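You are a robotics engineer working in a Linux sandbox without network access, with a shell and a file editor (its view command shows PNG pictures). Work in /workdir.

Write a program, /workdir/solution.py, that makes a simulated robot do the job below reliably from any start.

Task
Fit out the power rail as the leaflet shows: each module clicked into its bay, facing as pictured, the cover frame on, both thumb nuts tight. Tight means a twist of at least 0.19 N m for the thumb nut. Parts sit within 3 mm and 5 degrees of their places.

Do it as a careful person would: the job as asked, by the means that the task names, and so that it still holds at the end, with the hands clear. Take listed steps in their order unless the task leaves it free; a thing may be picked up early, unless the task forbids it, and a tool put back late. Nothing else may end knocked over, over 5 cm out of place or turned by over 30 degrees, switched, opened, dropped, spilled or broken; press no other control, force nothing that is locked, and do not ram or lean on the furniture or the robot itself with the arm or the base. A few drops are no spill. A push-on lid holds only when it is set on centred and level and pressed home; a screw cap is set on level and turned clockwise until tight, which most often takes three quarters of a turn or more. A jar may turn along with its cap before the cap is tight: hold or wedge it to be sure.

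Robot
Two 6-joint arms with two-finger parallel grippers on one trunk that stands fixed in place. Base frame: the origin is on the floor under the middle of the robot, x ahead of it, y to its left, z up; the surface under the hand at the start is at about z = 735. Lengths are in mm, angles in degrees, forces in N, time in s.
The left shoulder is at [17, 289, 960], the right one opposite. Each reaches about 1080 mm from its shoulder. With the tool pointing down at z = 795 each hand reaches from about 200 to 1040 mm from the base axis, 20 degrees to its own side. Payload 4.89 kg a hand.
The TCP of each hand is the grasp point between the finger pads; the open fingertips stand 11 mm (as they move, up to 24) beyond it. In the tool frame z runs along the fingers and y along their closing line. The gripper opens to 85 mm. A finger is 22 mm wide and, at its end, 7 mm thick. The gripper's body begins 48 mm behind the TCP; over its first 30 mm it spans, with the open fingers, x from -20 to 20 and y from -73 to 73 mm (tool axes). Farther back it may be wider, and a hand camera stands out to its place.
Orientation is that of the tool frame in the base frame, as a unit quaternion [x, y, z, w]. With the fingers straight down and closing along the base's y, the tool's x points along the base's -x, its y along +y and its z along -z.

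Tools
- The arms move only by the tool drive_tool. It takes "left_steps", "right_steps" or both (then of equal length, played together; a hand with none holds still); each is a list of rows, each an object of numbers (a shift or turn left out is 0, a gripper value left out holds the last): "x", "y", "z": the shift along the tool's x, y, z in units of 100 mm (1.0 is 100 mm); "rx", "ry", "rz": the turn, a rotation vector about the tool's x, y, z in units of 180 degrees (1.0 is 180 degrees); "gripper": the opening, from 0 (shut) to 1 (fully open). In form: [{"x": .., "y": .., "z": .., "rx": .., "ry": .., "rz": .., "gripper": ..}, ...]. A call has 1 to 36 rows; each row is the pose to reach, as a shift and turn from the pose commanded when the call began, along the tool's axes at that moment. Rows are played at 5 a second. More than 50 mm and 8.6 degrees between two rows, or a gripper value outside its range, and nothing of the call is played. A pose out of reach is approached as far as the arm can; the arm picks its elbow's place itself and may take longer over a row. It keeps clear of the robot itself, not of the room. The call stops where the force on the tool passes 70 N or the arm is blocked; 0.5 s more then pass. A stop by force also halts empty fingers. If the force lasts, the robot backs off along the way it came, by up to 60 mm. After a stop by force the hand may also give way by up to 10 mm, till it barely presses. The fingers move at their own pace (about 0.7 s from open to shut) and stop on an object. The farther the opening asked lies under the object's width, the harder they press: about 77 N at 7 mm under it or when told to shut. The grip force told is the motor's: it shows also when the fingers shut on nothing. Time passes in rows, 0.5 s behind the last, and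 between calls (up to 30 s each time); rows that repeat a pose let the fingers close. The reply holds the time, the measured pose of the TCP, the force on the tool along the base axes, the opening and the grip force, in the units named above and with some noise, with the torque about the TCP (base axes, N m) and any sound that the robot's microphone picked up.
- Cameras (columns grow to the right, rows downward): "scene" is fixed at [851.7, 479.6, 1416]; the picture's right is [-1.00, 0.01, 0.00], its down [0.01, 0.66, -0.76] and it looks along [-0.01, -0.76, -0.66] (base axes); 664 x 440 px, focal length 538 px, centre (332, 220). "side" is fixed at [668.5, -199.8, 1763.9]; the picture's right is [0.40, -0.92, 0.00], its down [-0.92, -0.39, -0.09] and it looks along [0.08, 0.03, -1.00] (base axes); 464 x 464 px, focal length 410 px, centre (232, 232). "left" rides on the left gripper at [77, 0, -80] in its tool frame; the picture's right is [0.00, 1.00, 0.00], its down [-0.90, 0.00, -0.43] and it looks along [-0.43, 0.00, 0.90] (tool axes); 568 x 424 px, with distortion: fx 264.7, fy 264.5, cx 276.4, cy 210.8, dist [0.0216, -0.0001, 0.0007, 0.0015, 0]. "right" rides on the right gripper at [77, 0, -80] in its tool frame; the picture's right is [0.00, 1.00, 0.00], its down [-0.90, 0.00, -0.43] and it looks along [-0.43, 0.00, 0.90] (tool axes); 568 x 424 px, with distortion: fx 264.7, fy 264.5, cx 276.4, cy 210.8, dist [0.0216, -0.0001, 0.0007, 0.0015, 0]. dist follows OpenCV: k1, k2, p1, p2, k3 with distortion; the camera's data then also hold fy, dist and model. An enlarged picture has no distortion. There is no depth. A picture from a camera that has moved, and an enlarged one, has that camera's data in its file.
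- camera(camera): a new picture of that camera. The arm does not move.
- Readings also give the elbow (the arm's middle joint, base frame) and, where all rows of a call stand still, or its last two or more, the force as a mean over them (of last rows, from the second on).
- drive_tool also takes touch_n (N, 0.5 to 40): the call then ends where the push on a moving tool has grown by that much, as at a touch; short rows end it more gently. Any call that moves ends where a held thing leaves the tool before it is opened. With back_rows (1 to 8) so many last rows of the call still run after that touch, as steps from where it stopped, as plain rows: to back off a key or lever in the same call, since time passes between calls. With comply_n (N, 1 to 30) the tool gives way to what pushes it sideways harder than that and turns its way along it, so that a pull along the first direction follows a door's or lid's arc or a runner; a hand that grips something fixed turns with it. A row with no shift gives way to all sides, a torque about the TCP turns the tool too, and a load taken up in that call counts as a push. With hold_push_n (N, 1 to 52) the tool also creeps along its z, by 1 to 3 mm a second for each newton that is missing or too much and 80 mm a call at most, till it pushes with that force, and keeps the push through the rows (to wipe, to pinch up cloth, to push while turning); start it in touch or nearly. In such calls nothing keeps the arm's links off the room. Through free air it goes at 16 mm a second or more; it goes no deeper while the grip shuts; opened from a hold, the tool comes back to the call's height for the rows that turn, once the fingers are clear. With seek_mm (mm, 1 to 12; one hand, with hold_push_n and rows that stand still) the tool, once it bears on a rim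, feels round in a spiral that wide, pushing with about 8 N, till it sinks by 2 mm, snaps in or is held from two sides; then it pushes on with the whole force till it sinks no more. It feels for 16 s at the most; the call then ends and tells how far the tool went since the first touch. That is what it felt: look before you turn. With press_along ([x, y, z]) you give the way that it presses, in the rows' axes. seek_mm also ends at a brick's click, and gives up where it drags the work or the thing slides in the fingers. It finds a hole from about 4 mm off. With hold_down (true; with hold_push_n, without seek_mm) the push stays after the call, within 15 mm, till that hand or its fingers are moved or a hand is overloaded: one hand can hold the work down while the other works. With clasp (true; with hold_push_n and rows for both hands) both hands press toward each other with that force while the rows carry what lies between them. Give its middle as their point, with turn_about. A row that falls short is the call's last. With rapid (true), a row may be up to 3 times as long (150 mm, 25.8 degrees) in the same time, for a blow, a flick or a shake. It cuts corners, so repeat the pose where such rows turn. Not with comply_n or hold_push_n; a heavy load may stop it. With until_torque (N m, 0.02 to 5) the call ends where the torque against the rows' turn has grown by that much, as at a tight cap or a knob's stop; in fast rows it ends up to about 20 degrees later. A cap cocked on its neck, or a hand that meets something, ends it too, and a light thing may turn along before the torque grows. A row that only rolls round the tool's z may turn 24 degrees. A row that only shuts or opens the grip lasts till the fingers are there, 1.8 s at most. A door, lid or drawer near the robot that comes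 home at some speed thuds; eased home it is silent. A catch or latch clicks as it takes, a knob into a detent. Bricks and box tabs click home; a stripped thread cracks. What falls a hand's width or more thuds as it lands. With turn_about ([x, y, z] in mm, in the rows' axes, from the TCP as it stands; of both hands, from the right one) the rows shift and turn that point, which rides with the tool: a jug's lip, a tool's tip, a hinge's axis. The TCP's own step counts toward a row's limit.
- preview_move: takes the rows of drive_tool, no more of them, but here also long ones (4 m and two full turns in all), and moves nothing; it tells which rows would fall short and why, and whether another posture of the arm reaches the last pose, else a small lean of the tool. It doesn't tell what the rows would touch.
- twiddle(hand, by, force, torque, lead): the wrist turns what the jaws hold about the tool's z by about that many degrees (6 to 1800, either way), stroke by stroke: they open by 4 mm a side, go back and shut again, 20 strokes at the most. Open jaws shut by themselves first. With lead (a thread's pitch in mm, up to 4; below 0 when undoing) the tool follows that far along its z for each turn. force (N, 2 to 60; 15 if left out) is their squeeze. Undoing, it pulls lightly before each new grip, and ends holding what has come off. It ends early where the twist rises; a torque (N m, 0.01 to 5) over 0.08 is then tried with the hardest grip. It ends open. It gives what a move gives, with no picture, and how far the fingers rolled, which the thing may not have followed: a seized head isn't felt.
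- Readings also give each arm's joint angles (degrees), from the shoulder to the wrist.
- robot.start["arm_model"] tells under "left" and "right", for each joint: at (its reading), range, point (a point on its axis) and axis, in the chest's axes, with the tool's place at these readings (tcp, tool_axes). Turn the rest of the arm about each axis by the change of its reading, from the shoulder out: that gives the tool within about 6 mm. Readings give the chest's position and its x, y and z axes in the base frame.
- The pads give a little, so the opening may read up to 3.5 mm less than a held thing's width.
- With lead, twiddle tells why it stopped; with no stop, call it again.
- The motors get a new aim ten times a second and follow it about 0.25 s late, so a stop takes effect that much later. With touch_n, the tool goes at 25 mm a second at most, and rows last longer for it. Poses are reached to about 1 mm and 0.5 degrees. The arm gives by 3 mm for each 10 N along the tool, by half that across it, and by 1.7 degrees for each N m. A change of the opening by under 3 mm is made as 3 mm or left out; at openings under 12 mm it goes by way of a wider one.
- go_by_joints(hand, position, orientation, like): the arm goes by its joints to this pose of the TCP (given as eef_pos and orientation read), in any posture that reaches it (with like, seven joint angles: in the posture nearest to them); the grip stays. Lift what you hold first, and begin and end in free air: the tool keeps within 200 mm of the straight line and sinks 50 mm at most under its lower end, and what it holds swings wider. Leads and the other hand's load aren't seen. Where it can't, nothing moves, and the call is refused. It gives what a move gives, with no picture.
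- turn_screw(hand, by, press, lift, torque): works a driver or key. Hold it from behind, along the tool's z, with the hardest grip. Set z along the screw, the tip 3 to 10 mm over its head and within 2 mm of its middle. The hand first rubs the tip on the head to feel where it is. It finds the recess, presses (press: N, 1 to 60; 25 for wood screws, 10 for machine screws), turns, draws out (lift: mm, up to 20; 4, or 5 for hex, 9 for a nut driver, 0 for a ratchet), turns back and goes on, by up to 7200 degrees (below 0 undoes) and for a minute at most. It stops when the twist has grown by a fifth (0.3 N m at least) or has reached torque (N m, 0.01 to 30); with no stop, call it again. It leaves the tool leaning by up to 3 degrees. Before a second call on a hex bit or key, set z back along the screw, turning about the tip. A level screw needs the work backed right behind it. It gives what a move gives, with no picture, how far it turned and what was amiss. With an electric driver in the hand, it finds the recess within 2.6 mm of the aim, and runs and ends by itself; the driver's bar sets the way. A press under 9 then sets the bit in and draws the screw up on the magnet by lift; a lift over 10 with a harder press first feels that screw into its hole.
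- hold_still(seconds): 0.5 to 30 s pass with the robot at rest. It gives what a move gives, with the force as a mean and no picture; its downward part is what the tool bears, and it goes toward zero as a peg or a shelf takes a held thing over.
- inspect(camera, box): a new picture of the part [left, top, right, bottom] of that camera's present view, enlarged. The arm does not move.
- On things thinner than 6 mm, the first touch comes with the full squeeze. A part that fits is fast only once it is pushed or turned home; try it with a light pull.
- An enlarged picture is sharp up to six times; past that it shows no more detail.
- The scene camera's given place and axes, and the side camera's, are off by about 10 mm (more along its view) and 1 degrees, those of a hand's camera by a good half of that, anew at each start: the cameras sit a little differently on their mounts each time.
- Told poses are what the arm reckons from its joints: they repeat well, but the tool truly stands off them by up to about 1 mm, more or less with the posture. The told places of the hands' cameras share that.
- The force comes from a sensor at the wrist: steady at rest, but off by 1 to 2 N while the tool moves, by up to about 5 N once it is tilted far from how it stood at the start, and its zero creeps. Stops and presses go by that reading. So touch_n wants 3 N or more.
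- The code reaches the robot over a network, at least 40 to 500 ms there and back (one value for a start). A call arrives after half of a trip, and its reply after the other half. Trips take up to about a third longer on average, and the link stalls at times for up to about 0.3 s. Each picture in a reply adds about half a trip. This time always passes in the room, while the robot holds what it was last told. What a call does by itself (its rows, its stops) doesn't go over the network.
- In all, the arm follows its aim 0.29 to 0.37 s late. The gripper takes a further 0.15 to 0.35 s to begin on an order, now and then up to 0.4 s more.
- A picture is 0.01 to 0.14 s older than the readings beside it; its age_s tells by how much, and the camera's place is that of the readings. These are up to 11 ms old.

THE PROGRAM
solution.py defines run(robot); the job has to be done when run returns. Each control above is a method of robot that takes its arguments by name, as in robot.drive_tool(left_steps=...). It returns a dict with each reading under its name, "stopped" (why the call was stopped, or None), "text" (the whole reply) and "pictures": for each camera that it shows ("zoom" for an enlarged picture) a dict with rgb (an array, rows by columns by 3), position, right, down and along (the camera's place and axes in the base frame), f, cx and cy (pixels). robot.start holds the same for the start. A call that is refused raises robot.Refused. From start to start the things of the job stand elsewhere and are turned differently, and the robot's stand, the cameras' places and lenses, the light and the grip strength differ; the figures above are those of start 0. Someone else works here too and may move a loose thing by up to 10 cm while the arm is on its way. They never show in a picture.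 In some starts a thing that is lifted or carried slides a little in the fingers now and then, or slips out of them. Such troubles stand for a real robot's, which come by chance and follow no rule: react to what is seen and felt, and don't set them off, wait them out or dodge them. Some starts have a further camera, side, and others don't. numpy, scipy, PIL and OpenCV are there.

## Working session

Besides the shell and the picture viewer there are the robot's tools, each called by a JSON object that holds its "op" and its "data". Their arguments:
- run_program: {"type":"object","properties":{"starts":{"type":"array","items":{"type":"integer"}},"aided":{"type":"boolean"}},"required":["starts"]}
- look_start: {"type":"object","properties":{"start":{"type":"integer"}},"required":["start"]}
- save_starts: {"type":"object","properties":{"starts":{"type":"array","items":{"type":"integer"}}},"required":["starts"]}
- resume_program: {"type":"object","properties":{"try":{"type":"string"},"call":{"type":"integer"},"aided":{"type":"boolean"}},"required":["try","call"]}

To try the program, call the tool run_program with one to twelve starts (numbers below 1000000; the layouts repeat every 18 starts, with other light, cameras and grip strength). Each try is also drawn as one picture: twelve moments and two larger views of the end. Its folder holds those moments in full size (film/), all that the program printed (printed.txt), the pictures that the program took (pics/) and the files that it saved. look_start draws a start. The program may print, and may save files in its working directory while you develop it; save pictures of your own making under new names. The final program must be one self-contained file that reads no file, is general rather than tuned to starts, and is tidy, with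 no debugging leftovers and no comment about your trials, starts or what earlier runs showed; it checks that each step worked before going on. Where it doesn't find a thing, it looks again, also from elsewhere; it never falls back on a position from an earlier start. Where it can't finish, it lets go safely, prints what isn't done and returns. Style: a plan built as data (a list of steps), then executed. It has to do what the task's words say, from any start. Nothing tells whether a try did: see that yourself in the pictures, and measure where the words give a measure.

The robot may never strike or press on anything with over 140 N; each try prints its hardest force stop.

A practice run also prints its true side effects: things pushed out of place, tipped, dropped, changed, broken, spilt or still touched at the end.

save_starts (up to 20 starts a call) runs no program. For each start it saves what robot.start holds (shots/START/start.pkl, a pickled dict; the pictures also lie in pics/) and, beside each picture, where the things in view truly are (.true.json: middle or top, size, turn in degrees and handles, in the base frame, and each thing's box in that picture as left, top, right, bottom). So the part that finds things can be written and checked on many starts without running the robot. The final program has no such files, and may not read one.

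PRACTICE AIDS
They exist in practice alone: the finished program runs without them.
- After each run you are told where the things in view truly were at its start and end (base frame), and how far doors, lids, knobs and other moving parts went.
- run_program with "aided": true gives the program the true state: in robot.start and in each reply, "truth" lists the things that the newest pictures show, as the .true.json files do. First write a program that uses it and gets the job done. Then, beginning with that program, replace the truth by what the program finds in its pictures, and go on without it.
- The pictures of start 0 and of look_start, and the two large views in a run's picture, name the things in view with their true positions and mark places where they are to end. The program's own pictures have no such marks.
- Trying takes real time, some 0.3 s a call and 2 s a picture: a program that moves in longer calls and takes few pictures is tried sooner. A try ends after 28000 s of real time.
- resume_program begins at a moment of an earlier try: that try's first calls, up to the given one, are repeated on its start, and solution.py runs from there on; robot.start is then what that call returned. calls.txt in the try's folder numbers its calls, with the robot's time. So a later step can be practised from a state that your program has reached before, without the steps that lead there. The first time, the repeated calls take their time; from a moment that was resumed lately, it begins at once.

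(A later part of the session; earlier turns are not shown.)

```bash
cd /workdir && cat src/e_cell.py src/f_find.py
```

```text
# ---------------------------------------------------------------- the work cell

class Thing:
    def __init__(self, kind, place):
        self.kind, self.shape, self.place = kind, SHAPES[kind], place

    @property
    def solids(self):
        return self.place @ self.shape.solids

    @property
    def middle(self):
        return self.place[:3, 3]


class Cell:
    """What is known of the desk and the things on it, and how the arms get about among them."""

    def __init__(self, robot):
        self.link = Link(robot)
        self.hands = [Hand(name, self.link) for name in ("right", "left")]
        self.main = self.hands[0]
        self.desk = self.mat = self.rail = None
        self.loose = []
        self.fitted = []
        self.rail_home = None
        self.headings = itertools.cycle((0, -90, 90, 160, -40))

    def things(self):
        """Everything that lies on the desk, with the fitted parts where the rail now has them."""
        for thing, seat in self.fitted:
            thing.place = self.rail.place @ seat
        held = [hand.held for hand in self.hands]
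        known = (self.mat, self.rail, *self.loose, *(thing for thing, _ in self.fitted))
        return [thing for thing in known if thing and thing not in held]

    def built(self):
        """The rail and the parts fitted to it."""
        return [self.rail, *(thing for thing, _ in self.fitted)]

    def screens(self, *without):
        """The solids of the things that may stand in the way of a look."""
        solids = [thing.solids for thing in self.things() if thing not in (self.mat, *without)]
        return np.concatenate([np.empty((0, 4, 4)), *solids])

    def obstacles(self, *without):
        return np.concatenate([self.desk @ FURNITURE, self.screens(*without), *([self.mat.solids] if self.mat else [])])

    def route(self, hand, goal, opening):
        """Joint angles along a way to the goal that stays over everything on the desk; None if there is none."""
        other = next(h for h in self.hands if h is not hand)
        room = np.array([*self.obstacles(), self.desk @ CLUTTER, *other.boxes(other.joints, other.width)])
        load = hand.hold @ hand.held.shape.solids if hand.held else None

        def gap(joints):
            return clearance(hand.boxes(joints, opening, load), room)

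        start = hand.joints
        margin = min(12, gap(start) - 1.5, gap(goal) - 1.5)
        detours = [[]] + [[np.array([swing, 30, 90, 120, 90, end[5]]) for end in (start, goal)] for swing in (12, 30)]
        for detour, lift in itertools.product(detours, (0, 2, 4, 7, 11, 16)):
            corners = np.array([start, *detour, goal])
            lengths = np.r_[0, np.cumsum(abs(np.diff(corners, axis=0)) @ (1, 1, 0.5, 0.3, 0.3, 0.2) + 0.1)]
            marks = np.linspace(0, lengths[-1], int(lengths[-1]) + 12)
            path = np.column_stack([np.interp(marks, lengths, column) for column in corners.T])
            path -= np.outer(lift * np.sin(marks / lengths[-1] * np.pi).clip(0) ** 0.7, (0, 1, 0, 1, 0, 0))
            if all(gap(joints) > margin for joints in path[1:-1]):
                return path
        return None

    def travel(self, hand, goal, opening=None):
        """Bring the tool to a pose above the things on the desk."""
        joints = hand.solve(goal)
        path = None if joints is None else self.route(hand, joints, max(hand.width, round(opening or 0)))
        if path is None:
            raise Retry(f"there is no free way for the {hand.name} hand")
        poses = [hand.links(joints)[-1] for joints in path]
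        steps = [max(np.divide(apart(a, b), (38, 7.5))) for a, b in zip(poses, poses[1:])]
        marks = np.r_[0, np.cumsum(steps)]
        rows = np.linspace(0, marks[-1], int(marks[-1]) + 2)[1:]
        between = np.column_stack([np.interp(rows, marks, column) for column in path.T])
        reply = hand.drive([hand.links(joints)[-1] for joints in between] + [goal] * 2, opening)
        if reply["stopped"]:
            raise Retry(f"the {hand.name} hand was stopped on its way: {reply['stopped']}")

    def park(self, hand):
        for x, y in ((420, 330), (360, 260), (330, 160)):
            goal = pose(x, -hand.side * y, 1060) @ DOWN
            if clearance(hand.boxes(hand.solve(goal), 85), self.obstacles()) > 15:
                return None if apart(hand.tool, goal)[0] < 20 else self.travel(hand, goal, 85)
        raise Retry(f"there is no room to park the {hand.name} hand")

    def take_over(self, hand):
        """Make room for one hand by parking the other."""
        self.park(next(h for h in self.hands if h is not hand))

    def aim(self, hand, point, distance, heading=None, slant=25.0):
        """Bring the camera to look at a point, if it can from about that distance, heading and slant."""
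        room = np.array([*self.obstacles(), self.desk @ CLUTTER])
        radial = math.degrees(math.atan2(*(point - hand.base)[1::-1]))
        leans = [(0, 0)] + [(radial + by, lean) for by in (0, -45, -90, 45, 180) for lean in (12, 24, 36)]
        choices = []
        for yaw, (toward, lean), far in itertools.product(range(0, 360, 20), leans, (1, 1.3, 1.7)):
            camera = pose(rz=toward) @ pose(ry=-lean) @ pose(rz=yaw - toward) @ DOWN @ hand.mount
            sight = camera[:3, 2]
            camera[:3, 3] = point - far * distance * sight
            tool = camera @ inv(hand.mount)
            joints = hand.solve(tool)
            if joints is not None:
                cost = abs(math.degrees(math.acos(min(1, -sight[2]))) - slant) / 6 + lean / 15 + 5 * (far - 1)
                cost += strain(joints) + abs(joints - hand.joints).max() / 90
                if heading is not None:
                    cost += abs((math.degrees(math.atan2(sight[1], sight[0])) - heading + 180) % 360 - 180) / 8
                choices.append((cost, joints, tool))
        for _, joints, tool in sorted(choices, key=lambda choice: choice[0]):
            if clearance(hand.boxes(joints, 85), room) > 14 and self.route(hand, joints, 85) is not None:
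                return self.travel(hand, tool, None if hand.held else 85)
        raise Retry(f"the {hand.name} camera can't be brought to look at {np.round(point)}")

    def nearest(self, thing):
        """The hand that has the best view of a thing."""
        return min((hand for hand in self.hands if hand.calibrated),
                   key=lambda hand: max(900, norm(thing.middle - hand.base)) - 80 * (hand is self.main))

    def at(self, x, y, z=TABLE):
        return carry(self.desk, (x, y, z))

    def assembly(self):
        """The shape of the rail with what is fitted to it."""
        parts = [(RAIL, np.eye(4)), *((thing.shape, seat) for thing, seat in self.fitted)]
        return Shape(np.concatenate([seat @ shape.solids for shape, seat in parts]),
                     [placed(seat, shape.edges) for shape, seat in parts], [RAIL.outline], RAIL.top)


def strain(joints):
    """A cost for postures near the ends of the arm's reach."""
    return max(0.0, 32 - joints[2]) / 8 + max(0.0, abs(joints[5]) - 150) / 20


# ---------------------------------------------------------------- finding the things

LEVEL = (10, 10, 0.3, 0.05, 0.05, 5)
FREE = (10, 10, 6, 10, 10, 10)
HUES = dict(red=0, yellow=50, green=125, blue=225)
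PARTS = ("red", "white", "white", "blue", "yellow", "green", "frame", "nut", "nut")
SURVEY = ((120, 630), (120, 460), (120, 290), (120, 130), (350, 130), (350, 290), (350, 460), (350, 630))


def find_desk(cell):
    hands = {hand.name: hand for hand in cell.hands}
    views = [View(picture, hands.get(name)) for name, picture in cell.link.robot.start["pictures"].items()]
    for turn in (40, -80, 40):
        best, second = scan(views, DESK.outline, pose(z=TABLE), ((200, 1100), (-1000, 600)), 10,
                            np.arange(-75, 75, 1.5), blur=1.1)[:2]
        if best[0] > max(0.2, second[0] / 0.9):
            cell.desk = shifted(best[1], -TABLE * UP)
            cell.main = min(cell.hands, key=lambda hand: norm((cell.at(330, 430) - hand.base)[:2]))
            return
        for hand in cell.hands:
            hand.straight(hand.tool @ pose(rz=turn))
            views.append(hand.look())
    raise Retry("the desk's edge and its wall are not in sight")


def spot_rail(view, around, area, yaws):
    """Where one picture has the bare rail, however far off its camera's place is."""
    found = [guess for lift in (-24, -12, 0, 12, 24)
             for guess in scan([view], RAIL.outline, shifted(around, (RAIL.top + lift) * UP), area, 2.5, yaws)[:2]]
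    guesses = [shifted(top, -RAIL.top * UP) for _, top in sorted(found, key=lambda guess: -guess[0])[:3]]
    place, _ = best_fit([view], RAIL, guesses, (10, 10, 10, 1, 1, 3), 5)
    return fit([view], RAIL, place, (10, 10, 10, 2, 2, 3), 3)


def find_rail(cell):
    for x, y in ((330, 430), (330, 300), (330, 560), (180, 430), (180, 250)):
        cell.aim(cell.main, cell.at(x, y), 340, yaw_of(cell.desk))
        place, share = spot_rail(cell.main.look(), shifted(cell.desk, (BOARD + 16) * UP),
                                 ((x - 170, x + 170), (y - 240, y + 240)), np.arange(0, 180, 2))
        if share > 0.8:
            cell.rail = Thing("rail", pose(*place[:2, 3], BOARD + 16, rz=yaw_of(place)))
            return
    raise Retry("the rail is not in sight")


def calibrate(cell, hand):
    """Find how the camera truly sits on the hand, from views of the rail from all sides; gives the views."""
    corners = np.column_stack([oblong(300, 80), [10] * 4])
    views, sightings = [], []

    def misses(unknown):
        truly = carry(pose(*unknown[6:8], BOARD + 16, rz=unknown[8]), corners)
        errors = [carry(view.told @ pose(*unknown[:6]), seen) - truly for view, seen in zip(views, sightings)]
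        return np.r_[np.ravel(errors), unknown[:6] / (10, 10, 20, 1, 1, 1)]

    place, hand.mount_error = cell.rail.place, np.eye(4)
    for heading, x in ((0, 0), (70, -60), (140, 60), (-70, 60), (-140, -60)):
        cell.aim(hand, carry(place, (x, 0, RAIL.top)), 230, yaw_of(cell.desk) + heading)
        view = hand.look()
        seen, share = spot_rail(view, place, ((-35, 35), (-35, 35)), np.arange(-3, 3.1))
        if share > 0.8:
            views.append(view)
            sightings.append(carry(inv(view.camera) @ seen, corners))
            solved = least_squares(misses, [0] * 6 + [*place[:2, 3], yaw_of(place)]).x
            hand.mount_error, place = pose(*solved[:6]), pose(*solved[6:8], BOARD + 16, rz=solved[8])
    place, share = fit(views, RAIL, place, LEVEL, 2.5, hand=hand)
    hand.calibrated = len(views) > 3 and share > 0.85
    if not hand.calibrated:
        raise Retry(f"the {hand.name} camera's views of the rail don't agree")
    if hand is cell.main:
        cell.rail.place = place
    return views


def face_rail(cell, views):
    """Turn the rail's pose so that its x runs away from the red mark."""
    def redness(place):
        mark = carry(place, RED_MARK)
        boxes = [*place @ grown(RAIL.solids, -0.8), *cell.screens(cell.rail)]
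        colours = [np.median(view.colours(mark), axis=0) for view in views if view.sees(mark, boxes).all()
                   and unit(mark[4] - view.camera[:3, 3]) @ place[:3, 1] > 0.2]
        return np.median([(red - green) / (red + green + 10) for red, green, _ in colours] or [0.28])

    plain, marked = sorted(either_way(cell.rail.place), key=redness)
    if redness(marked) - redness(plain) < 0.12:
        raise Retry("the rail's red mark is not in sight")
    cell.rail.place = marked


class Study:
    """Works out from some pictures how a part lies that is about at a place."""

    def __init__(self, cell, views, shape, guess, *without):
        self.mat, self.guess, self.others = cell.mat, guess, cell.screens(*without)
        self.views = [view for view in views if len(view.facing(placed(guess, shape.edges), self.others)) > 15]

    def fit(self, shape, guesses, slack=FREE, reach=6):
        return best_fit(self.views, shape, guesses, slack, reach, self.others)

    def lay(self, kind):
        """The pose, the share of the edges that match it, and whether it is plain which way the part faces."""
        if not self.views:
            return self.guess, 0.0, False
        if kind == "frame":
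            return *self.rest(FRAME, self.guess, 2), True
        if kind == "nut":
            place, share = self.lay_nut()
            return place, share * self.is_brass(place), True
        place, share, plain = self.lay_module(SHAPES[kind])
        return place, share * (self.colour(place) == kind), plain

    def rest(self, shape, place, doubt):
        """Lay a part flat on what is under it, if it is within some degrees of that and the pictures allow it."""
        flat = levelled(place)
        inside = -max(abs(carry(inv(self.mat.place), place[:3, 3])[:2]) - (170, 260))
        supports = [BOARD] * int(inside > -8) + [TABLE] * int(inside < 8)
        fits = [self.fit(shape, [shifted(flat, (support - lowest(flat @ shape.solids)) * UP)], LEVEL, 5)
                for support in supports]
        tilted = self.fit(shape, [place, *(rested for rested, _ in fits)], FREE, 3)
        flat = max(fits, key=lambda result: result[1])
        return flat if flat[1] > tilted[1] - 0.03 - doubt / 300 and apart(flat[0], tilted[0])[1] < doubt else tilted

    def lay_nut(self):
        """A nut may lie on its collar, on its head, on its rim or aslant.  Its y axis is left level."""
        stances = [pose(), pose(rx=180)]
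        stances += [pose(rz=turn) @ pose(ry=tilt) for tilt in (50, 90) for turn in range(0, 360, 30)]
        place, _ = self.fit(NUT, [self.guess, *(shifted(stance, self.guess[:3, 3]) for stance in stances)])
        axis = place[:3, 2]
        return self.rest(NUT, from_axes(unit(np.cross(np.cross(UP, axis) + 1e-9, axis)), axis, place[:3, 3]), 18)

    def lay_module(self, shape):
        """A module's print tells how it lies.  Where none shows, it is on the face that is least in sight."""
        def in_sight(face):
            return max(unit(view.camera[:3, 3] - face[:3, 3]) @ face[:3, 2] for view in self.views)

        faces = [self.guess @ turn for turn in
                 (pose(), pose(rx=90), pose(ry=90), pose(rx=180), pose(rx=-90), pose(ry=-90))]
        best = 0.0, None
        for face in sorted(faces, key=lambda face: -face[2, 2]):
            for turn in (0, 90, 180, 270) if in_sight(face) > 0.3 and best[0] < 1.05 else ():
                place, share = self.fit(shape, [face @ pose(rz=turn)])
                contrast = self.print_contrast(shape, place)
                if contrast > 0.15 and share > 0.55:
                    best = max(best, (share + 0.3 * min(contrast, 1), place), key=lambda result: result[0])
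        if best[0]:
            return *self.rest(shape, best[1], 7), True
        place, share = self.rest(BLOCK, self.fit(BLOCK, faces[:3])[0], 7)
        return min(place, place @ pose(rx=180), key=in_sight), share, False

    def print_contrast(self, shape, place):
        """How well a module's white stripe, or an outlet's dark earth pin, shows where the pose puts it."""
        y, inside, outside, shade = (-8.55, 1, 6.5, -1) if shape is OUTLET else (-17.8, 8, 17, 1)
        points = carry(place, [(x, y, 19) for x in (-inside, 0, inside, -outside, outside)] + [(0, -13.4, 19)])
        contrasts = []
        for view in self.views:
            if unit(view.camera[:3, 3] - points[0]) @ place[:3, 2] > 0.25 and view.sees(points, self.others).all():
                shades = shade * np.log(10 + view.colours(points).min(1).clip(0))
                contrasts.append(np.median(shades[:3]) - shades[3:].max())
        return np.mean(contrasts or [0.0])

    def colours(self, points, boxes):
        return np.concatenate([view.colours(points)[view.sees(points, [*boxes, *self.others])] for view in self.views])

    def colour(self, place):
        points = [np.roll((side * half, a, b), axis) for axis, half in enumerate((22, 22, 19))
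                  for side in (-1, 1) for a in (-13, 13) for b in (-13, 13)]
        colours = self.colours(carry(place, points), place @ grown(BLOCK.solids, -0.8))
        if not len(colours):
            return None
        hue, saturation, _ = cv2.cvtColor(colours[None].clip(1) / 255, cv2.COLOR_RGB2HSV)[0].T
        if np.percentile(saturation, 85) < 0.42:
            return "white"
        return max(HUES, key=lambda kind: saturation @ (abs((hue - HUES[kind] + 180) % 360 - 180) < 25))

    def is_brass(self, place):
        colours = self.colours(carry(place, np.column_stack([disc(7, sides=8), [2.5] * 8])), ())
        return len(colours) > 0 and np.percentile(yellowness(colours), 30) > 0.38


def spot(cell, views, shape, heights, yaws, others):
    """The best place for one of the large things, with its top at one of the heights."""
    best = np.eye(4), 0.0
    for height in heights:
        found = scan(views, shape.outline, shifted(cell.desk, height * UP), WORK_AREA, 2.5, yaws, others)
        guesses = [shifted(top, -shape.top * UP) for _, top in found[:5]]
        best = max(best, best_fit(views, shape, guesses, LEVEL, 5, others), key=lambda result: result[1])
        if best[1] > 0.8:
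            break
    return best


def find_parts(cell, views):
    """List the parts that lie loose on the desk; tells whether that is all of them."""
    wanted = Counter(PARTS) - Counter(thing.kind for thing, _ in cell.fitted)
    cell.loose = []

    def is_free(solids):
        return clearance(solids, np.array([*cell.screens(), *cell.desk @ FURNITURE[1:]])) > -7

    def note(kind, guess):
        if wanted[kind]:
            place, share, plain = Study(cell, views, SHAPES[kind], guess).lay(kind)
            if share > (0.55 if plain else 0.72) and is_free(place @ SHAPES[kind].solids):
                wanted[kind] -= 1
                cell.loose.append(Thing(kind, place))

    def guesses(kinds, heights, search):
        for height in heights:
            found = [guess for view in views if any(wanted[kind] for kind in kinds)
                     for guess in search(view, shifted(cell.desk, height * UP))]
            for score, guess in sorted(found, key=lambda guess: -guess[0])[:40]:
                if score > 0.28 and any(wanted[kind] for kind in kinds):
                    yield guess

    def squares(view, origin):
        return scan([view], BLOCK.outline, origin, WORK_AREA, 2, np.arange(0, 90, 7.5), cell.screens(), 0.9)

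    def spots(view, origin):
        return brass_spots(view, origin, WORK_AREA, cell.screens())

    if wanted["frame"]:
        heights = (BOARD + 14, TABLE + 14, BOARD + 30, BOARD + 46, BOARD + 60, BOARD + 72)
        note("frame", spot(cell, views, FRAME, heights, np.arange(0, 180, 1.5), cell.screens())[0])
    for top in guesses(("white", *HUES), (BOARD + 34, BOARD + 55, BOARD + 78), squares):
        study = Study(cell, views, BLOCK, shifted(top, -BLOCK.top * UP))
        if study.views and is_free(study.guess @ BLOCK.solids):
            place, share = study.fit(BLOCK, [study.guess])
            if share > 0.58:
                note(study.colour(place), place)
    for guess in guesses(("nut",), (BOARD + 5, BOARD + 35, BOARD + 55), spots):
        if is_free(guess @ grown(NUT.solids, 6)):
            note("nut", guess)
    return not +wanted


def survey(cell):
    """Look over the whole desk and find everything anew; looks again from elsewhere while parts are missing."""
    hand, views = cell.main, []
    cell.take_over(hand)
    for _ in range(2):
        heading = yaw_of(cell.desk) + next(cell.headings)
        for x, y in SURVEY:
            cell.aim(hand, cell.at(x, y), 300, heading, 18)
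            views.append(hand.look())
        shape = cell.assembly()
        place, share = fit(views, shape, cell.rail.place, LEVEL, 6)
        if share < 0.75:
            yaws = yaw_of(inv(cell.desk) @ place) + np.arange(-45, 45, 1.5)
            place, share = spot(cell, views, shape, (BOARD + 32, TABLE + 32), yaws, ())
        if share < 0.7:
            continue
        cell.rail.place, rail = place, place @ shape.solids
        cell.desk = fit(views, DESK, cell.desk, (20, 20, 0.01, 0.01, 0.01, 2), 20, rail)[0]
        cell.mat = Thing("mat", spot(cell, views, MAT, (BOARD,), np.arange(-12, 12.1), rail)[0])
        if find_parts(cell, views):
            break
    if share < 0.7:
        raise Retry("the rail is not in sight")
    return views


def examine(cell, thing):
    """Look closely at a loose part from two sides or more, and take its pose from that."""
    hand, views = cell.nearest(thing), []
    cell.take_over(hand)
    toward = math.degrees(math.atan2(*(thing.middle - hand.base)[1::-1]))
    for heading in (-60, 60, 180, 0):
        if thing.kind == "frame":
            cell.aim(hand, carry(thing.place, (110 * (-1) ** len(views), 0, 0)), 230, toward + heading)
            views.append(hand.look())
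        else:
            cell.aim(hand, thing.middle, 200, toward + heading, 30)
            views.append(hand.look(thing.middle))
        if len(views) > 1:
            place, share, plain = Study(cell, views, thing.shape, thing.place, thing).lay(thing.kind)
            if share < 0.55:
                raise Retry(f"the {thing.kind} part is no longer where it was")
            thing.place = place
            if plain and share > 0.75:
                return


def track(cell, view, thing):
    """Correct the pose of something on the desk by one picture."""
    shape, own = (cell.assembly(), cell.built()) if thing is cell.rail else (thing.shape, [thing])
    place, share = fit([view], shape, thing.place, (10, 10, 0.3, 0.3, 0.3, 5), 5, [*cell.screens(*own), *view.hand.load])
    if share < 0.6:
        raise Retry(f"the {thing.kind} part is no longer where it was")
    thing.place = place
```

```bash
cd /workdir && cat src/g_plan.py src/h_job.py
```

```text
# ---------------------------------------------------------------- choosing grasps and places

PLAY = 12
Leg = namedtuple("Leg", "cost hand grasp goal")


def hover(shape, place, grasp):
    """Where the tool waits over a grasp.  The rail is never lifted that high, so only the fingers count for it."""
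    tool = place @ grasp.pose
    load = () if shape is RAIL else place @ shape.solids
    return above(tool, np.array([*tool @ finger_boxes(round(grasp.width)), *load]))


def effort(hand, shape, place, grasp, room):
    """What it costs to come down to a grasp and to leave again; infinite if the arm can't or would touch something."""
    tool = place @ grasp.pose
    if tool[2, 2] > -0.45 or abs(tool[2, 1]) > 0.36 or hand.solve(tool) is None:
        return math.inf
    top = hover(shape, place, grasp)
    path = [hand.solve(between(tool, top, share)) for share in (0, 0.3, 0.65, 1)]
    if any(joints is None for joints in path):
        return math.inf
    width = round(grasp.width)
    gap = clearance(hand.boxes(path[0], width), room, 5)
    room = np.concatenate([room, place @ shape.solids])
    for joints in path:
        if gap < 1.3:
            break
        gap = clearance(hand.boxes(joints, width + PLAY), room, gap)
    lean = math.degrees(math.acos(min(1, -tool[2, 2])))
    return math.inf if gap < 1.3 else grasp.cost + max(map(strain, path)) + lean / 20 + (5 - gap) / 10


def best_leg(cell, thing, goals):
    """The cheapest way to take a thing as it lies and put it at one of the goals, given as (cost, pose)."""
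    room = cell.obstacles(thing) if thing is not cell.rail else cell.obstacles(*cell.built())
    picks = [Leg(effort(hand, thing.shape, thing.place, grasp, room) + 1.5 * (hand is not cell.main), hand, grasp, None)
             for hand in cell.hands if hand.calibrated for grasp in thing.shape.grasps]
    picks.sort(key=lambda pick: pick.cost)
    best = Leg(math.inf, None, None, None)
    for cost, goal in sorted(goals, key=lambda goal: goal[0]):
        for pick in itertools.takewhile(lambda pick: cost + pick.cost < best.cost, picks):
            total = cost + pick.cost + effort(pick.hand, thing.shape, goal, pick.grasp, room)
            if total < best.cost:
                best = Leg(total, pick.hand, pick.grasp, goal)
    return best


def footprint(shape, place, margin):
    """An upright box round a thing that lies flat."""
    length, width = (abs(shape.solids[:, :2, :]).sum(2).max(0) + margin)
    return np.array([pose(*place[:2, 3], rz=yaw_of(place)) @ box(length, width, (TABLE + 1, CRUISE))])


def support(cell, shape, place):
    """The height of the desk or the board under a thing, if it would lie wholly on one of them."""
    def corners(axes):
        return carry(inv(axes) @ footprint(shape, place, 8)[0], np.column_stack([oblong(2, 2), [0] * 4]))[:, :2]

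    if (abs(corners(cell.mat.place)) < (170, 260)).all():
        return BOARD
    if (corners(cell.desk) > 12).all() and clearance(footprint(shape, place, 12), cell.mat.solids) > 0:
        return TABLE
    return None


def in_the_way(cell, zone, but):
    return [thing for thing in cell.loose if thing is not but and clearance(zone, thing.solids, 1) < 0]


def is_handy(cell, place):
    """Whether the main hand can stand plumb over a place with ease."""
    joints = cell.main.solve(pose(*place[:2, 3], BOARD + 30, rz=90) @ DOWN)
    return (joints is not None and 40 < joints[2] < 110
            and clearance(cell.main.boxes(joints, 60), cell.desk @ FURNITURE[1:4]) > 15)


def free_places(cell, thing, keep_clear):
    """Places within easy reach to set a part down, as (cost, pose); best of all upright."""
    fixed = np.array([*cell.desk @ FURNITURE[1:], *cell.screens(*cell.loose), *keep_clear])
    spots = []
    for x, y in itertools.product(range(50, 400, 12), range(150, 700, 20)):
        place = cell.desk @ pose(x, y, rz=90)
        zone = footprint(thing.shape, place, 22)
        if clearance(zone, fixed, 1) > 0 and is_handy(cell, place):
            place[2, 3] = support(cell, thing.shape, place) or 0
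            if place[2, 3]:
                crowding = 5 * len(in_the_way(cell, zone, thing))
                spots.append((crowding + norm(place[:3, 3] - thing.middle) / 200, place))
    chosen = []
    for cost, place in sorted(spots, key=lambda spot: spot[0]):
        if len(chosen) < 10 and all(apart(place, other)[0] > 45 for _, other in chosen):
            chosen.append((cost, place))
    if thing.kind == "frame":
        stances = [(0, turn) for turn in either_way(pose())]
    else:
        faces = [(0, pose()), (18, pose(rx=180))] + [(9, pose(ry=90) @ pose(rz=spin)) for spin in (0, 90, 180, 270)]
        stances = [(cost + (turn % 90) / 200, pose(rz=turn) @ face) for cost, face in faces for turn in range(0, 360, 30)]
    return [(cost + extra, place @ shifted(stance, -lowest(stance @ thing.shape.solids) * UP))
            for cost, place in chosen for extra, stance in stances]


def swept(start, end):
    """The room that the rail needs on its way from one place to another."""
    return np.concatenate([footprint(RAIL, between(start, end, share), margin)
                           for share, margin in ((0.2, 6), (0.6, 8), (1, 16))])


def working_place(cell):
    """The place for the rail near its own from which the main hand can stand plumb over both studs."""
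    hand, choices = cell.main, []
    for x, y, turn in itertools.product(range(-110, 1, 5), range(-60, 61, 15), range(-12, 13, 3)):
        place = shifted(cell.rail.place @ pose(rz=turn), cell.desk[:3, :3] @ (x, y, 0))
        postures = [hand.solve(pose(*carry(place, (stud, 0, 90))) @ DOWN) for stud in STUDS]
        if all(joints is not None and joints[2] > 22 for joints in postures) and support(cell, RAIL, place) == BOARD:
            cost = sum(map(strain, postures)) + math.hypot(x, y) / 25 + abs(turn) / 10
            crowd = in_the_way(cell, swept(cell.rail.place, place), None)
            choices.append((cost + sum(12 if thing.kind == "frame" else 1.5 for thing in crowd), place))
    if not choices:
        raise Retry("the rail can't be brought within reach")
    return min(choices, key=lambda choice: choice[0])[1]


# ---------------------------------------------------------------- handling

def take(cell, thing, hand, grasp):
    """Grip a thing, after a last look at it from above."""
    cell.take_over(hand)
    cell.travel(hand, hover(thing.shape, thing.place, grasp), grasp.width + PLAY)
    track(cell, hand.look(), thing)
    hand.straight(hover(thing.shape, thing.place, grasp))
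    if hand.straight(thing.place @ grasp.pose, touch_n=10)["stopped"]:
        raise Retry(f"the fingers met something on their way down to the {thing.kind} part")
    hand.settle(thing.place @ grasp.pose)
    if abs(hand.grip(0) - grasp.width) > 3.5:
        raise Retry(f"the fingers didn't close on the {thing.kind} part")
    hand.held, hand.hold, hand.span = thing, inv(grasp.pose), grasp.width


def release(hand):
    thing, hand.held = hand.held, None
    thing.place = hand.tool @ hand.hold
    hand.grip(hand.span + PLAY)
    hand.rise()


def check_hold(cell, hand):
    """See how the part sits in the fingers, where it may have slid or swivelled; gives the picture."""
    thing, view = hand.held, hand.look()
    if abs(hand.width - hand.span) > 4:
        raise Retry(f"the {thing.kind} part has left the fingers")
    pads = hand.tool @ pose(z=14)
    slides = [pose()], [pose(x, 0, z, ry=turn) for x in (-6, 0, 6) for z in (0, 6) for turn in (-15, 0, 15)]
    for guesses, need in zip(slides, (0.8, 0.55)):
        place, share = best_fit([view], thing.shape, [pads @ slide @ inv(pads) @ hand.tool @ hand.hold for slide in guesses],
                                (3, 0.3, 3, 0.3, 5, 0.3), 4, (), pads)
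        if share > need:
            hand.hold = inv(hand.tool) @ place
            return view
    raise Retry(f"the {thing.kind} part isn't in the fingers as it should be")


def bring(cell, hand, place):
    """Carry the held part to over a place."""
    hand.rise()
    check_hold(cell, hand)
    cell.travel(hand, hover(hand.held.shape, place, Grasp(inv(hand.hold), hand.span, 0)))


def set_down(cell, hand, place):
    bring(cell, hand, place)
    check_hold(cell, hand)
    hand.straight(hover(hand.held.shape, place, Grasp(inv(hand.hold), hand.span, 0)))
    hand.straight(shifted(place, -3 * UP) @ inv(hand.hold), pace=4, touch_n=4)
    if (hand.tool @ hand.hold)[2, 3] > place[2, 3] + 6:
        raise Retry(f"something is under the {hand.held.kind} part")
    release(hand)


def set_aside(cell, thing, keep_clear=(), depth=0):
    """Move a part to a free place, first moving others that hem it in or lie there."""
    leg = best_leg(cell, thing, free_places(cell, thing, keep_clear))
    if leg.hand:
        zone = footprint(thing.shape, leg.goal, 20)
        crowd = in_the_way(cell, zone, thing)
    else:
        zone = footprint(thing.shape, thing.place, 70)
        crowd = sorted(in_the_way(cell, zone, thing), key=lambda other: norm(other.middle - thing.middle))
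    if leg.hand and not crowd:
        take(cell, thing, leg.hand, leg.grasp)
        set_down(cell, leg.hand, leg.goal)
    elif crowd and depth < 2:
        examine(cell, crowd[0])
        set_aside(cell, crowd[0], [*keep_clear, *zone], depth + 1)
    else:
        raise Retry(f"the {thing.kind} part can't be taken where it lies")


def fetch(cell, kind, seats):
    """Bring a part over its seat in the rail, by way of a free place if one grip won't do; gives hand and seat."""
    parts = [thing for thing in cell.loose if thing.kind == kind]
    if not parts:
        raise Retry(f"no {kind} part is in sight")
    thing = min(parts, key=lambda part: norm(part.middle - carry(cell.rail.place, seats[0][:3, 3])))
    for tolerated in (3, 5, 7, 9, 12, 12):
        examine(cell, thing)
        leg = best_leg(cell, thing, [(0, cell.rail.place @ seat) for seat in seats])
        if leg.cost < tolerated:
            seat = inv(cell.rail.place) @ leg.goal
            take(cell, thing, leg.hand, leg.grasp)
            bring(cell, leg.hand, leg.goal)
            return leg.hand, seat
        set_aside(cell, thing)
    raise Retry(f"no grip on the {kind} part suits its seat")


def line_up(cell, hand, seat, lift):
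    """Hold the part that high over its seat, by pictures of both; gives the tool's pose for the seated part."""
    for _ in range(5):
        track(cell, check_hold(cell, hand), cell.rail)
        goal = cell.rail.place @ seat @ inv(hand.hold)
        distance, angle = apart(hand.tool, shifted(goal, lift * UP))
        if distance > 5:
            hand.straight(shifted(goal, max(lift, hand.tool[2, 3] - goal[2, 3]) * UP))
            if hand.straight(shifted(goal, lift * UP), touch_n=6)["stopped"]:
                raise Retry(f"the {hand.held.kind} part met something over its seat")
        hand.settle(shifted(goal, lift * UP), 0.15)
        if distance < 1 and angle < 1:
            break
    return goal


def lower_in(cell, hand, seat, lift, depth, force):
    """Lower the part from a lift to within a depth of its seat, feeling for the opening if it lands on a rim."""
    for reach in (2.5, 3.5, 5):
        goal = line_up(cell, hand, seat, lift)
        hand.straight(shifted(goal, -1.5 * UP), pace=2.5, touch_n=4)
        if hand.tool[2, 3] - goal[2, 3] > depth:
            hand.press(force, seek_mm=reach)
        if hand.tool[2, 3] - goal[2, 3] <= depth:
            return goal
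        hand.straight(shifted(hand.tool, (goal[2, 3] + lift - hand.tool[2, 3]) * UP))
    raise Retry(f"the {hand.held.kind} part won't go into its place")


def standing(cell, hand, thing, seat):
    """How high a part stands over its seat, as the hand's camera sees it from where it is."""
    place = cell.rail.place @ seat
    view, others = hand.look(), cell.screens(thing)
    guesses = [shifted(place, lift * UP) for lift in (0, 4, 8)]
    seen, share = best_fit([view], thing.shape, guesses, (0.3, 0.3, 5, 0.2, 0.2, 0.5), 3, others)
    if share < 0.55:
        raise Retry(f"the {thing.kind} part isn't seen in its place")
    return seen[2, 3] - place[2, 3]


def count_as_fitted(cell, thing, seat):
    cell.loose.remove(thing)
    cell.fitted.append((thing, seat))


def move_rail(cell, goals):
    """Lift the rail just off the board and put it down at the best of the goals."""
    lane = swept(cell.rail.place, goals[0][1])
    for thing in in_the_way(cell, lane, None):
        examine(cell, thing)
        set_aside(cell, thing, lane)
    leg = best_leg(cell, cell.rail, goals)
    if not leg.hand:
        raise Retry("the rail can't be gripped")
    hand, goal = leg.hand, leg.goal @ leg.grasp.pose
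    take(cell, cell.rail, hand, leg.grasp)
    lifted = shifted(hand.tool, 3 * UP)
    hand.straight(shifted(lifted, 5 * UP), pace=3)
    hand.settle(lifted, 1)
    if hand.straight(shifted(goal, 3 * UP), pace=4, touch_n=20)["stopped"]:
        raise Retry("the rail met something on its way")
    hand.straight(shifted(goal, -7 * UP), pace=2, touch_n=14)
    release(hand)
    cell.rail.place = pose(*cell.rail.middle[:2], BOARD + 16, rz=yaw_of(cell.rail.place))
    look_at_rail(cell)


def look_at_rail(cell):
    cell.take_over(cell.main)
    cell.aim(cell.main, cell.rail.middle, 260, yaw_of(cell.desk))
    view = cell.main.look()
    track(cell, view, cell.rail)
    return view


def let_go(cell, hand):
    """Leave a hand empty and over everything, with what it held put down."""
    if hand.held and abs(hand.width - hand.span) > 4:
        hand.held = None
    if hand.held and hand.held is not cell.rail:
        with contextlib.suppress(Retry):
            hand.rise()
            grasp, room = Grasp(inv(hand.hold), hand.span, 0), cell.obstacles()
            places = sorted(free_places(cell, hand.held, ()), key=lambda place: place[0])
            for _, place in places:
                if effort(hand, hand.held.shape, place, grasp, room) < math.inf:
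                    cell.travel(hand, hover(hand.held.shape, place, grasp))
                    break
    if hand.held:
        hand.straight(shifted(hand.tool, (TABLE - 5 - lowest(hand.load)) * UP), pace=4, touch_n=5)
        release(hand)
    elif lowest(hand.tool @ finger_boxes(hand.width)) < CRUISE:
        if hand.read("grip_force") > 5:
            hand.grip(hand.width + PLAY)
        hand.rise()


# ---------------------------------------------------------------- the steps

def get_bearings(cell):
    find_desk(cell)
    spare = next(hand for hand in cell.hands if hand is not cell.main)
    cell.take_over(cell.main)
    find_rail(cell)
    views = calibrate(cell, cell.main)
    face_rail(cell, views + survey(cell))
    cell.rail_home = cell.rail.place
    with contextlib.suppress(Retry):
        cell.take_over(spare)
        calibrate(cell, spare)


def draw_rail_near(cell):
    place = working_place(cell)
    if apart(place, cell.rail.place)[0] > 1:
        move_rail(cell, [(0, place)])


def fit_module(cell, kind, bay):
    hand, seat = fetch(cell, kind, [pose(BAYS[bay], 0, 15)])
    thing, clicks = hand.held, cell.link.clicks
    lower_in(cell, hand, seat, 25, 16, 20)
    hand.press(50)
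    release(hand)
    if cell.link.clicks == clicks or standing(cell, hand, thing, seat) > 1.5:
        raise Retry(f"the {kind} module didn't click home")
    count_as_fitted(cell, thing, seat)


def fit_frame(cell):
    hand, seat = fetch(cell, "frame", either_way(pose(z=23)))
    thing = hand.held
    lower_in(cell, hand, seat, 31, 2.5, 10)
    release(hand)
    if standing(cell, hand, thing, seat) > 2:
        raise Retry("the frame doesn't lie on the rail")
    count_as_fitted(cell, thing, seat)


def fit_nut(cell, stud):
    hand, seat = fetch(cell, "nut", [pose(STUDS[stud], 0, 38, rz=turn) for turn in range(0, 360, 30)])
    thing = hand.held
    lower_in(cell, hand, seat, 17, 9, 9)
    release(hand)
    screw_down(cell, carry(cell.rail.place, seat[:3, 3]))
    if standing(cell, cell.main, thing, seat) > 2.5:
        raise Retry("the nut isn't down on the frame")
    count_as_fitted(cell, thing, seat)


def screw_down(cell, middle):
    """Run a nut down its stud, stroke by stroke, and tighten it."""
    hand = cell.main
    joints = hand.solve(pose(*middle + (fingertip(25) - 0.5) * UP) @ DOWN)
    if joints is None:
        raise Retry("the stud is out of reach")

    def rolled(angle):
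        return hand.links([*joints[:5], hand.side * angle])[-1]

    def roll_to(angle, step, lead=0.0, **options):
        start = hand.side * hand.joints[5]
        angles = np.linspace(start, angle, int(abs(angle - start) / step) + 2)[1:]
        return hand.drive([rolled(a) @ pose(z=lead * (a - start) / 360) for a in (*angles, angle)], **options)

    def twist():
        return -hand.link.call("hold_still", seconds=0.5)[f"{hand.name}_moment"][2]

    cell.take_over(hand)
    cell.travel(hand, shifted(rolled(-160), 25 * UP), 25 + PLAY)
    if hand.straight(rolled(-160), touch_n=8)["stopped"]:
        raise Retry("the fingers met something on their way down to the nut")
    for _ in range(12):
        hand.settle(rolled(-160))
        hand.grip(23.5)
        seated = roll_to(160, 22, 1, until_torque=0.12)["stopped"]
        hand.grip(25 + PLAY)
        if seated:
            break
        roll_to(-160, 22)
    else:
        raise Retry("the nut turns without getting tight")
    roll_to(-60, 22)
    hand.grip(0)
    slack = twist()
    roll_to(60, 1.5, until_torque=0.28)
    reached = abs(twist() - slack)
    hand.grip(25 + PLAY)
    hand.rise()
    if reached < 0.24:
        raise Retry("the nut isn't tight")


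def put_rail_back(cell):
    if apart(cell.rail.place, cell.rail_home)[0] > 15:
        move_rail(cell, [(12 * share, between(cell.rail_home, cell.rail.place, share)) for share in (0, 0.2, 0.4, 0.6)])


def stand_clear(cell):
    for hand in cell.hands:
        cell.park(hand)


PLAN = [
    ("find the rail and the parts", get_bearings, ()),
    ("bring the rail within reach", draw_rail_near, ()),
    ("click in the red switch module", fit_module, ("red", 0)),
    ("click in the first white outlet module", fit_module, ("white", 1)),
    ("click in the second white outlet module", fit_module, ("white", 2)),
    ("click in the blue charger module", fit_module, ("blue", 3)),
    ("click in the yellow network module", fit_module, ("yellow", 4)),
    ("click in the green video module", fit_module, ("green", 5)),
    ("put on the cover frame", fit_frame, ()),
    ("tighten the first thumb nut", fit_nut, (0,)),
    ("tighten the second thumb nut", fit_nut, (1,)),
    ("put the rail back", put_rail_back, ()),
    ("take the hands away", stand_clear, ()),
]


def attempt(cell, name, step, arguments):
    """Do one step; after a mishap let go, look over the desk and try again.  Tells whether it was done."""
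    for tries in range(5):
        try:
            if tries:
                for hand in cell.hands:
                    let_go(cell, hand)
                if cell.rail_home is not None:
                    survey(cell)
            step(cell, *arguments)
            return True
        except Retry as mishap:
            print(f"{name}: {mishap}")
    return False


def run(robot):
    cell = Cell(robot)
    for done, (name, step, arguments) in enumerate(PLAN):
        if not attempt(cell, name, step, arguments):
            for hand in cell.hands:
                with contextlib.suppress(Retry):
                    let_go(cell, hand)
            print("Not done:", "; ".join(name for name, _, _ in PLAN[done:]))
            return
    print("The power rail is fitted out.")
```

```bash
cd /workdir && cat dev_run.py devv.py show.sh allk19.sh k19.py; ls runs | tail -30; ls runs/010_start0
```

```text
# ---- development only
import pickle, time, traceback
LOG=[]; TAG=['']; OUT=open('dev.txt','w'); N=[0]; CELL=[None]
def note(*a):
    print(f"[{N[0]} {CELL[0].link.readings.get('time_s',0):.0f}s]" if CELL[0] else '',*a,file=OUT,flush=True)
_view_init=View.__init__
def _vi(self,picture,hand=None):
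    _view_init(self,picture,hand)
    if hand is not None:
        p=dict(picture); p['rgb']=cv2.imencode('.png',p['rgb'],[cv2.IMWRITE_PNG_COMPRESSION,1])[1]
        c=CELL[0]; self.n=N[0]
        LOG.append(dict(picture=p,hand=hand.name,n=N[0],readings={k:v for k,v in hand.link.readings.items() if k not in('pictures','text','truth','arm_model')},err=hand.mount_error.copy(),truth=getattr(hand.link,'truth',None),tag=TAG[0],state=state(c)))
View.__init__=_vi
def state(c):
    return dict(desk=c.desk,mat=c.mat and c.mat.place,rail=c.rail and c.rail.place,home=c.rail_home,loose=[(t.kind,t.place) for t in c.loose],fitted=[(t.kind,s) for t,s in c.fitted],main=c.main.name,
      hands={h.name:dict(err=h.mount_error,cal=h.calibrated,held=h.held and (h.held.kind,c.loose.index(h.held) if h.held in c.loose else -1),hold=h.hold,span=h.span) for h in c.hands})
_call=Link.call
def _c(self,control,**a):
    r=_call(self,control,**a); N[0]+=1
    if r.get('pictures') and r.get('truth'): self.truth=r['truth']
    opts={k:(np.round(v,2).tolist()) for k,v in a.items() if k not in('left_steps','right_steps','camera','box')}
    side='left' if 'left_steps' in a else 'right'
    if 'left_eef_pos' in r and (opts or r.get('stopped') or r.get('heard')):
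        note('   ',side[0],opts,'->',r[side+'_eef_pos'],'F',r[side+'_ft_force'],'M',r[side+'_moment'],'w',r[side+'_grip_width'],r.get('stopped') or '',r.get('heard') or '', ' | '.join(l for l in r['text'].split('\n') if ':' not in l[:25])[:300])
    return r
Link.call=_c
def versus(kind,place):
    T=[t for t in getattr(CELL[0].link,'truth',None) or () if {'rail':'power rail','frame':'cover frame','nut':'thumb nut'}.get(kind,kind+' ') in t['name'] and (kind in('rail','frame','nut') or 'module' in t['name'])]
    mid=carry(place,(0,0,13)) if kind=='rail' else place[:3,3]
    if not T: return f'{kind} at {mid.round(1)} yaw {yaw_of(place):.1f} tilt {tilt_of(place):.1f}'
    t=min(T,key=lambda t:norm(mid-t['centre']))
    return f"{kind} at {mid.round(1)} err {(mid-t['centre']).round(1)} yaw {yaw_of(place):.1f}/{t['yaw']} tilt {tilt_of(place):.1f}/{t['tilt']}"
def wrap(name,after):
    f=globals()[name]
    def g(*a,**k):
        try: r=f(*a,**k)
        except Retry as e:
            note(name,'RETRY',e); raise
        m=after(r,*a,**k)
        if m: note(name,m)
        return r
    globals()[name]=g
_fit=fit; SH=[0]
def fit(*a,**k):
    r=_fit(*a,**k); SH[0]=r[1]; return r
_bf=best_fit
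def best_fit(*a,**k):
    r=_bf(*a,**k); SH[0]=r[1]; return r
wrap('examine',lambda r,c,t,*a:versus(t.kind,t.place))
wrap('track',lambda r,c,v,t,*a:versus(t.kind,t.place)+f' sh {SH[0]:.2f}')
wrap('check_hold',lambda r,c,h,*a:versus(h.held.kind,h.tool@h.hold)+f' sh {SH[0]:.2f} w {h.read("grip_width")}')
wrap('standing',lambda r,c,h,t,s,*a:f'{r:.1f} sh {SH[0]:.2f} '+versus(t.kind,c.rail.place@s))
wrap('survey',lambda r,c,*a:'\n      '.join(['']+[versus(t.kind,t.place) for t in [c.rail,*c.loose]]))
wrap('take',lambda r,c,t,h,g,*a:f'{t.kind} {h.name} lean {180-tilt_of(h.tool):.0f} cost {g.cost} w {h.read("grip_width")}/{g.width} j {h.joints.round()}')
wrap('release',lambda r,h,*a:'ok')
_attempt=attempt
def attempt(cell,name,*a):
    CELL[0]=cell; TAG[0]=name; note('=====',name)
    STATES.append((N[0],name,state(cell)))
    return _attempt(cell,name,*a)
STATES=[]
_run=run
def run(robot):
    try: _run(robot)
    except Exception:
        traceback.print_exc(); note(traceback.format_exc())
    finally:
        note('cpu',time.process_time())
        pickle.dump(dict(start=robot.start,log=LOG,states=STATES),open('log.pkl','wb'))
from core import *
import pickle,json,glob,time
from mont import mont
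class R: Refused=Exception
def startviews(s):
    r=R(); r.start=pickle.load(open(f'shots/{s}/start.pkl','rb')); L=Link(r); H={n:Hand(n,L) for n in('left','right')}
    return {c:View(p,H.get(c)) for c,p in r.start['pictures'].items()},H
def draw(v,edges,boxes=(),scale=1,col=(255,0,255),im=None):
    if im is None: im=cv2.resize(np.clip(v.image,0,255).astype(np.uint8),None,fx=scale,fy=scale,interpolation=cv2.INTER_CUBIC)
    e=v.facing(edges,list(boxes))
    for u in v.project(e[:,0]): cv2.circle(im,tuple(np.rint(((u+.5)*scale-.5)*16).astype(int)),12,col,-1,cv2.LINE_AA,4)
    return im
def truths(s):
    T={}
    for f in sorted(glob.glob(f'shots/{s}/pics/*.true.json')):
        for t in json.load(open(f))['things']: T[(t['name'],tuple(t['centre']))]=t
    return list(T.values())
def load(run):
    d=pickle.load(open(f'runs/{run}/log.pkl','rb')); r=R(); r.start=d['start']; c=Cell(r); H={h.name:h for h in c.hands}
    out=[]
    for e in d['log']:
        c.link.readings=e['readings']; p=dict(e['picture']); p['rgb']=cv2.imdecode(p['rgb'],1)
        v=View(p,H[e['hand']]); v.tag=e['tag']; v.truth=e['truth']; v.err=e['err']; v.tool=H[e['hand']].tool; out.append(v)
    c.desk=d.get('desk')
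    return c,d,out
def truedesk(s):
    T=[t for t in truths(s%18) if t['name']=='red porch'][0]
    return pose(*T['centre'][:2],rz=T['yaw']+90)@pose(-197,-757)
RUN9=[0,2,3,4,5,9,10,12,13,14,15,16]
def loadc(s):
    c,d,V=load(f'009_start{s}'); res,rails=pickle.load(open('errs9.pkl','rb'))
    for h in c.hands: h.mount_error=res[s,h.name]; h.calibrated=True
    c.main=V[0].hand
    c.rail=Thing('rail',rails[s,c.main.name])
    return c,d,V
def rect(v,P,xr,yr,k=4):
    xs=np.arange(xr[0],xr[1],1/k); ys=np.arange(yr[1],yr[0],-1/k)
    g=carry(P,np.stack([*np.meshgrid(xs,ys),np.zeros((len(ys),len(xs)))],2))
    return np.clip(v.sample(v.project(g)),0,255).astype(np.uint8)
def tpose(t): return pose(*t['centre'],rz=t['yaw'])
def crop(v,P,edges,boxes,half=45,px=300):
    u=v.project(P[:3,3]); k=norm(v.camera[:3,3]-P[:3,3])/v.lens[0,0]; h=half/k; sc=px/(2*h)
    M=np.array([[sc,0,-(u[0]-h)*sc],[0,sc,-(u[1]-h)*sc]])
    im=cv2.warpAffine(np.clip(v.image,0,255).astype(np.uint8),M,(px,px),flags=cv2.INTER_CUBIC)
    e=v.facing(placed(P,edges),list(boxes))
    for q in v.project(e[:,0])@M[:,:2].T+M[:,2]: cv2.circle(im,tuple(np.rint(q*16).astype(int)),16,(255,0,255),-1,cv2.LINE_AA,4)
    return im
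def loadrun(run):
    d=pickle.load(open(f'runs/{run}/log.pkl','rb')); return d
def restore(d,e):
    """cell and view as they were at a logged picture"""
    r=R(); r.start=d['start']; c=Cell(r); st=e['state']; c.link.readings=e['readings']; H={h.name:h for h in c.hands}
    c.desk=st['desk']; c.mat=st['mat'] is not None and Thing('mat',st['mat']) or None; c.rail=st['rail'] is not None and Thing('rail',st['rail']) or None; c.rail_home=st['home']
    c.loose=[Thing(*t) for t in st['loose']]; c.fitted=[(Thing(k,c.rail.place@s),s) for k,s in st['fitted']]; c.main=H[st['main']]
    for n,h in st['hands'].items():
        H[n].mount_error=h['err']; H[n].calibrated=h['cal']; H[n].hold=h['hold']; H[n].span=h['span']
        if h['held']: H[n].held=c.loose[h['held'][1]] if h['held'][1]>=0 else c.rail
    p=dict(e['picture']); p['rgb']=cv2.imdecode(p['rgb'],1); v=View(p,H[e['hand']]); v.truth=e['truth']; v.n=e['n']
    return c,v
def truth_of(e,kind,mid):
    T=[t for t in e['truth'] or () if {'rail':'power rail','frame':'cover frame','nut':'thumb nut'}.get(kind,kind+' ') in t['name'] and 'leaflet' not in t['name'] and (kind in('rail','frame','nut') or 'module' in t['name'])]
    return min(T,key=lambda t:norm(mid-t['centre'])) if T else None
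def tool_of(e):
    r=e['readings']; h=e['hand']; return pose(*r[h+'_eef_pos'],*Rotation.from_quat(r[h+'_orientation']).as_rotvec(degrees=True))
#!/bin/bash
# show.sh run from to
sed -E "s/(right|left) joints allow[^|]*//; s/stopped in row ([0-9]+) \((right|left) hand\)/STOP\1/; s/the force on the tool changed by as much as was asked/touch/; s/; the commanded pose (is now the measured one|now lies on the row.s line, as far along as the tool got)//g; s/\| STOP.*//; s/'press_along': \[[^]]*\],? ?//; s/\.0,/,/g; s/  +/ /g" runs/$1/dev.txt | awk -v a=$2 -v b=$3 '{if(match($0,/^\[[0-9]+ /)){n=substr($0,2,RLENGTH-2)+0} if(n>=a&&n<=b)print}' | cut -c1-${4:-260}
cd /workdir; ./build.sh; python3 k19.py 0 1 2 3 4 5 6 7 8 > /tmp/a.txt 2>&1 & python3 k19.py 9 10 11 12 13 14 15 16 17 > /tmp/b.txt 2>&1; wait; cat /tmp/a.txt /tmp/b.txt
# offline planning test with true poses
from devv import *
import sys
def mkcell(s):
    r=R(); r.start=pickle.load(open(f'shots/{s}/start.pkl','rb')); c=Cell(r); T=truths(s)
    c.desk=truedesk(s); c.main=min(c.hands,key=lambda h:norm((c.at(330,430)-h.base)[:2]))
    for h in c.hands: h.calibrated=True
    t=[t for t in T if t['name']=='power rail'][0]; c.rail=Thing('rail',pose(*t['centre'][:2],759,rz=t['yaw']))
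    c.mat=Thing('mat',c.desk@{9:pose(314,413,739,rz=2.7),13:pose(301,426,739,rz=-2.1),11:pose(324,432,739)}.get(s,pose(327,431,739)))
    for t in T:
        k=[k for k in('frame','nut','red s','white o','blue c','yellow n','green v') if k in t['name']]
        if k:
            P=tpose(t)
            if t['tilt']==90: P=pose(*t['centre'],rz=180)@pose(ry=90)
            elif t['tilt']:
                m=carry(inv(c.mat.place),t['centre'])[:2]; ax=np.argmax(abs(m)-(170,260)); out=c.mat.place[:3,ax]*np.sign(m[ax])
                P=pose(*t['centre'],*(np.cross(UP,out)*t['tilt']))@pose(rz=t['yaw'])
            c.loose.append(Thing(k[0].split()[0],P))
    return c
def desc(leg,th):
    if not leg.hand: return 'NONE'
    a=th.place@leg.grasp.pose; b=leg.goal@leg.grasp.pose
    return f"{leg.hand.name[0]}{leg.cost:.1f}/{180-tilt_of(a):.0f}/{180-tilt_of(b):.0f}"
def sim(c):
    out=[]
    def aside(th,keep=(),depth=0):
        leg=best_leg(c,th,free_places(c,th,keep))
        if not leg.hand: out.append(f'STUCK {th.kind}'); return False
        z=footprint(th.shape,leg.goal,20); crowd=in_the_way(c,z,th)
        if crowd: return aside(crowd[0],[*keep,*z])
        out.append(f'({th.kind[:3]} {desc(leg,th)})'); th.place=leg.goal; return True
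    home=c.rail.place; w=working_place(c)
    for th in in_the_way(c,swept(home,w),None): aside(th,swept(home,w))
    leg=best_leg(c,c.rail,[(0,w)])
    out.append(f"rail {(inv(c.desk)@w-inv(c.desk)@home)[:2,3].round()} {yaw_of(inv(home)@w):.0f} {desc(leg,c.rail)} w{leg.grasp.width if leg.hand else 0}")
    c.rail.place=w
    jobs=[(k,[pose(BAYS[i],0,15)]) for i,k in enumerate(PARTS[:6])]+[('frame',either_way(pose(z=23)))]+[('nut',[pose(x,0,38,rz=t) for t in range(0,360,30)]) for x in STUDS]
    for k,seats in jobs:
        th=min([t for t in c.loose if t.kind==k],key=lambda p:norm(p.middle-carry(w,seats[0][:3,3])))
        for tol in (3,5,7,9):
            leg=best_leg(c,th,[(0,w@s) for s in seats])
            if leg.cost<tol: out.append(f'{k[:3]} {desc(leg,th)}'); break
            if not aside(th): break
        else: out.append('FAIL '+k)
        count_as_fitted(c,th,inv(w)@leg.goal if leg.hand else seats[0])
    leg=best_leg(c,c.rail,[(12*sh,between(home,w,sh)) for sh in(0,.2,.4,.6)])
    out.append(f'back {desc(leg,c.rail)} {apart(leg.goal,home)[0] if leg.hand else -1:.0f}')
    return out
if __name__=='__main__':
  for s in map(int,sys.argv[1:]):
    c=mkcell(s); t0=time.time(); o=sim(c); print(s,f'{time.time()-t0:.0f}s',' '.join(o),flush=True)
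002_start4
003_start0
004_start0
005_start4
006_start1
006_start4
007_start4
009_start0
009_start10
009_start12
009_start13
009_start14
009_start15
009_start16
009_start2
009_start3
009_start4
009_start5
009_start9
010_start0
010_start15
010_start16
010_start4
010_start5
010_start8
011_start0
012_start0
012_start2
012_start6
calls.txt
dev.txt
film
film.png
log.pkl
pics
printed.txt
solution.py
```

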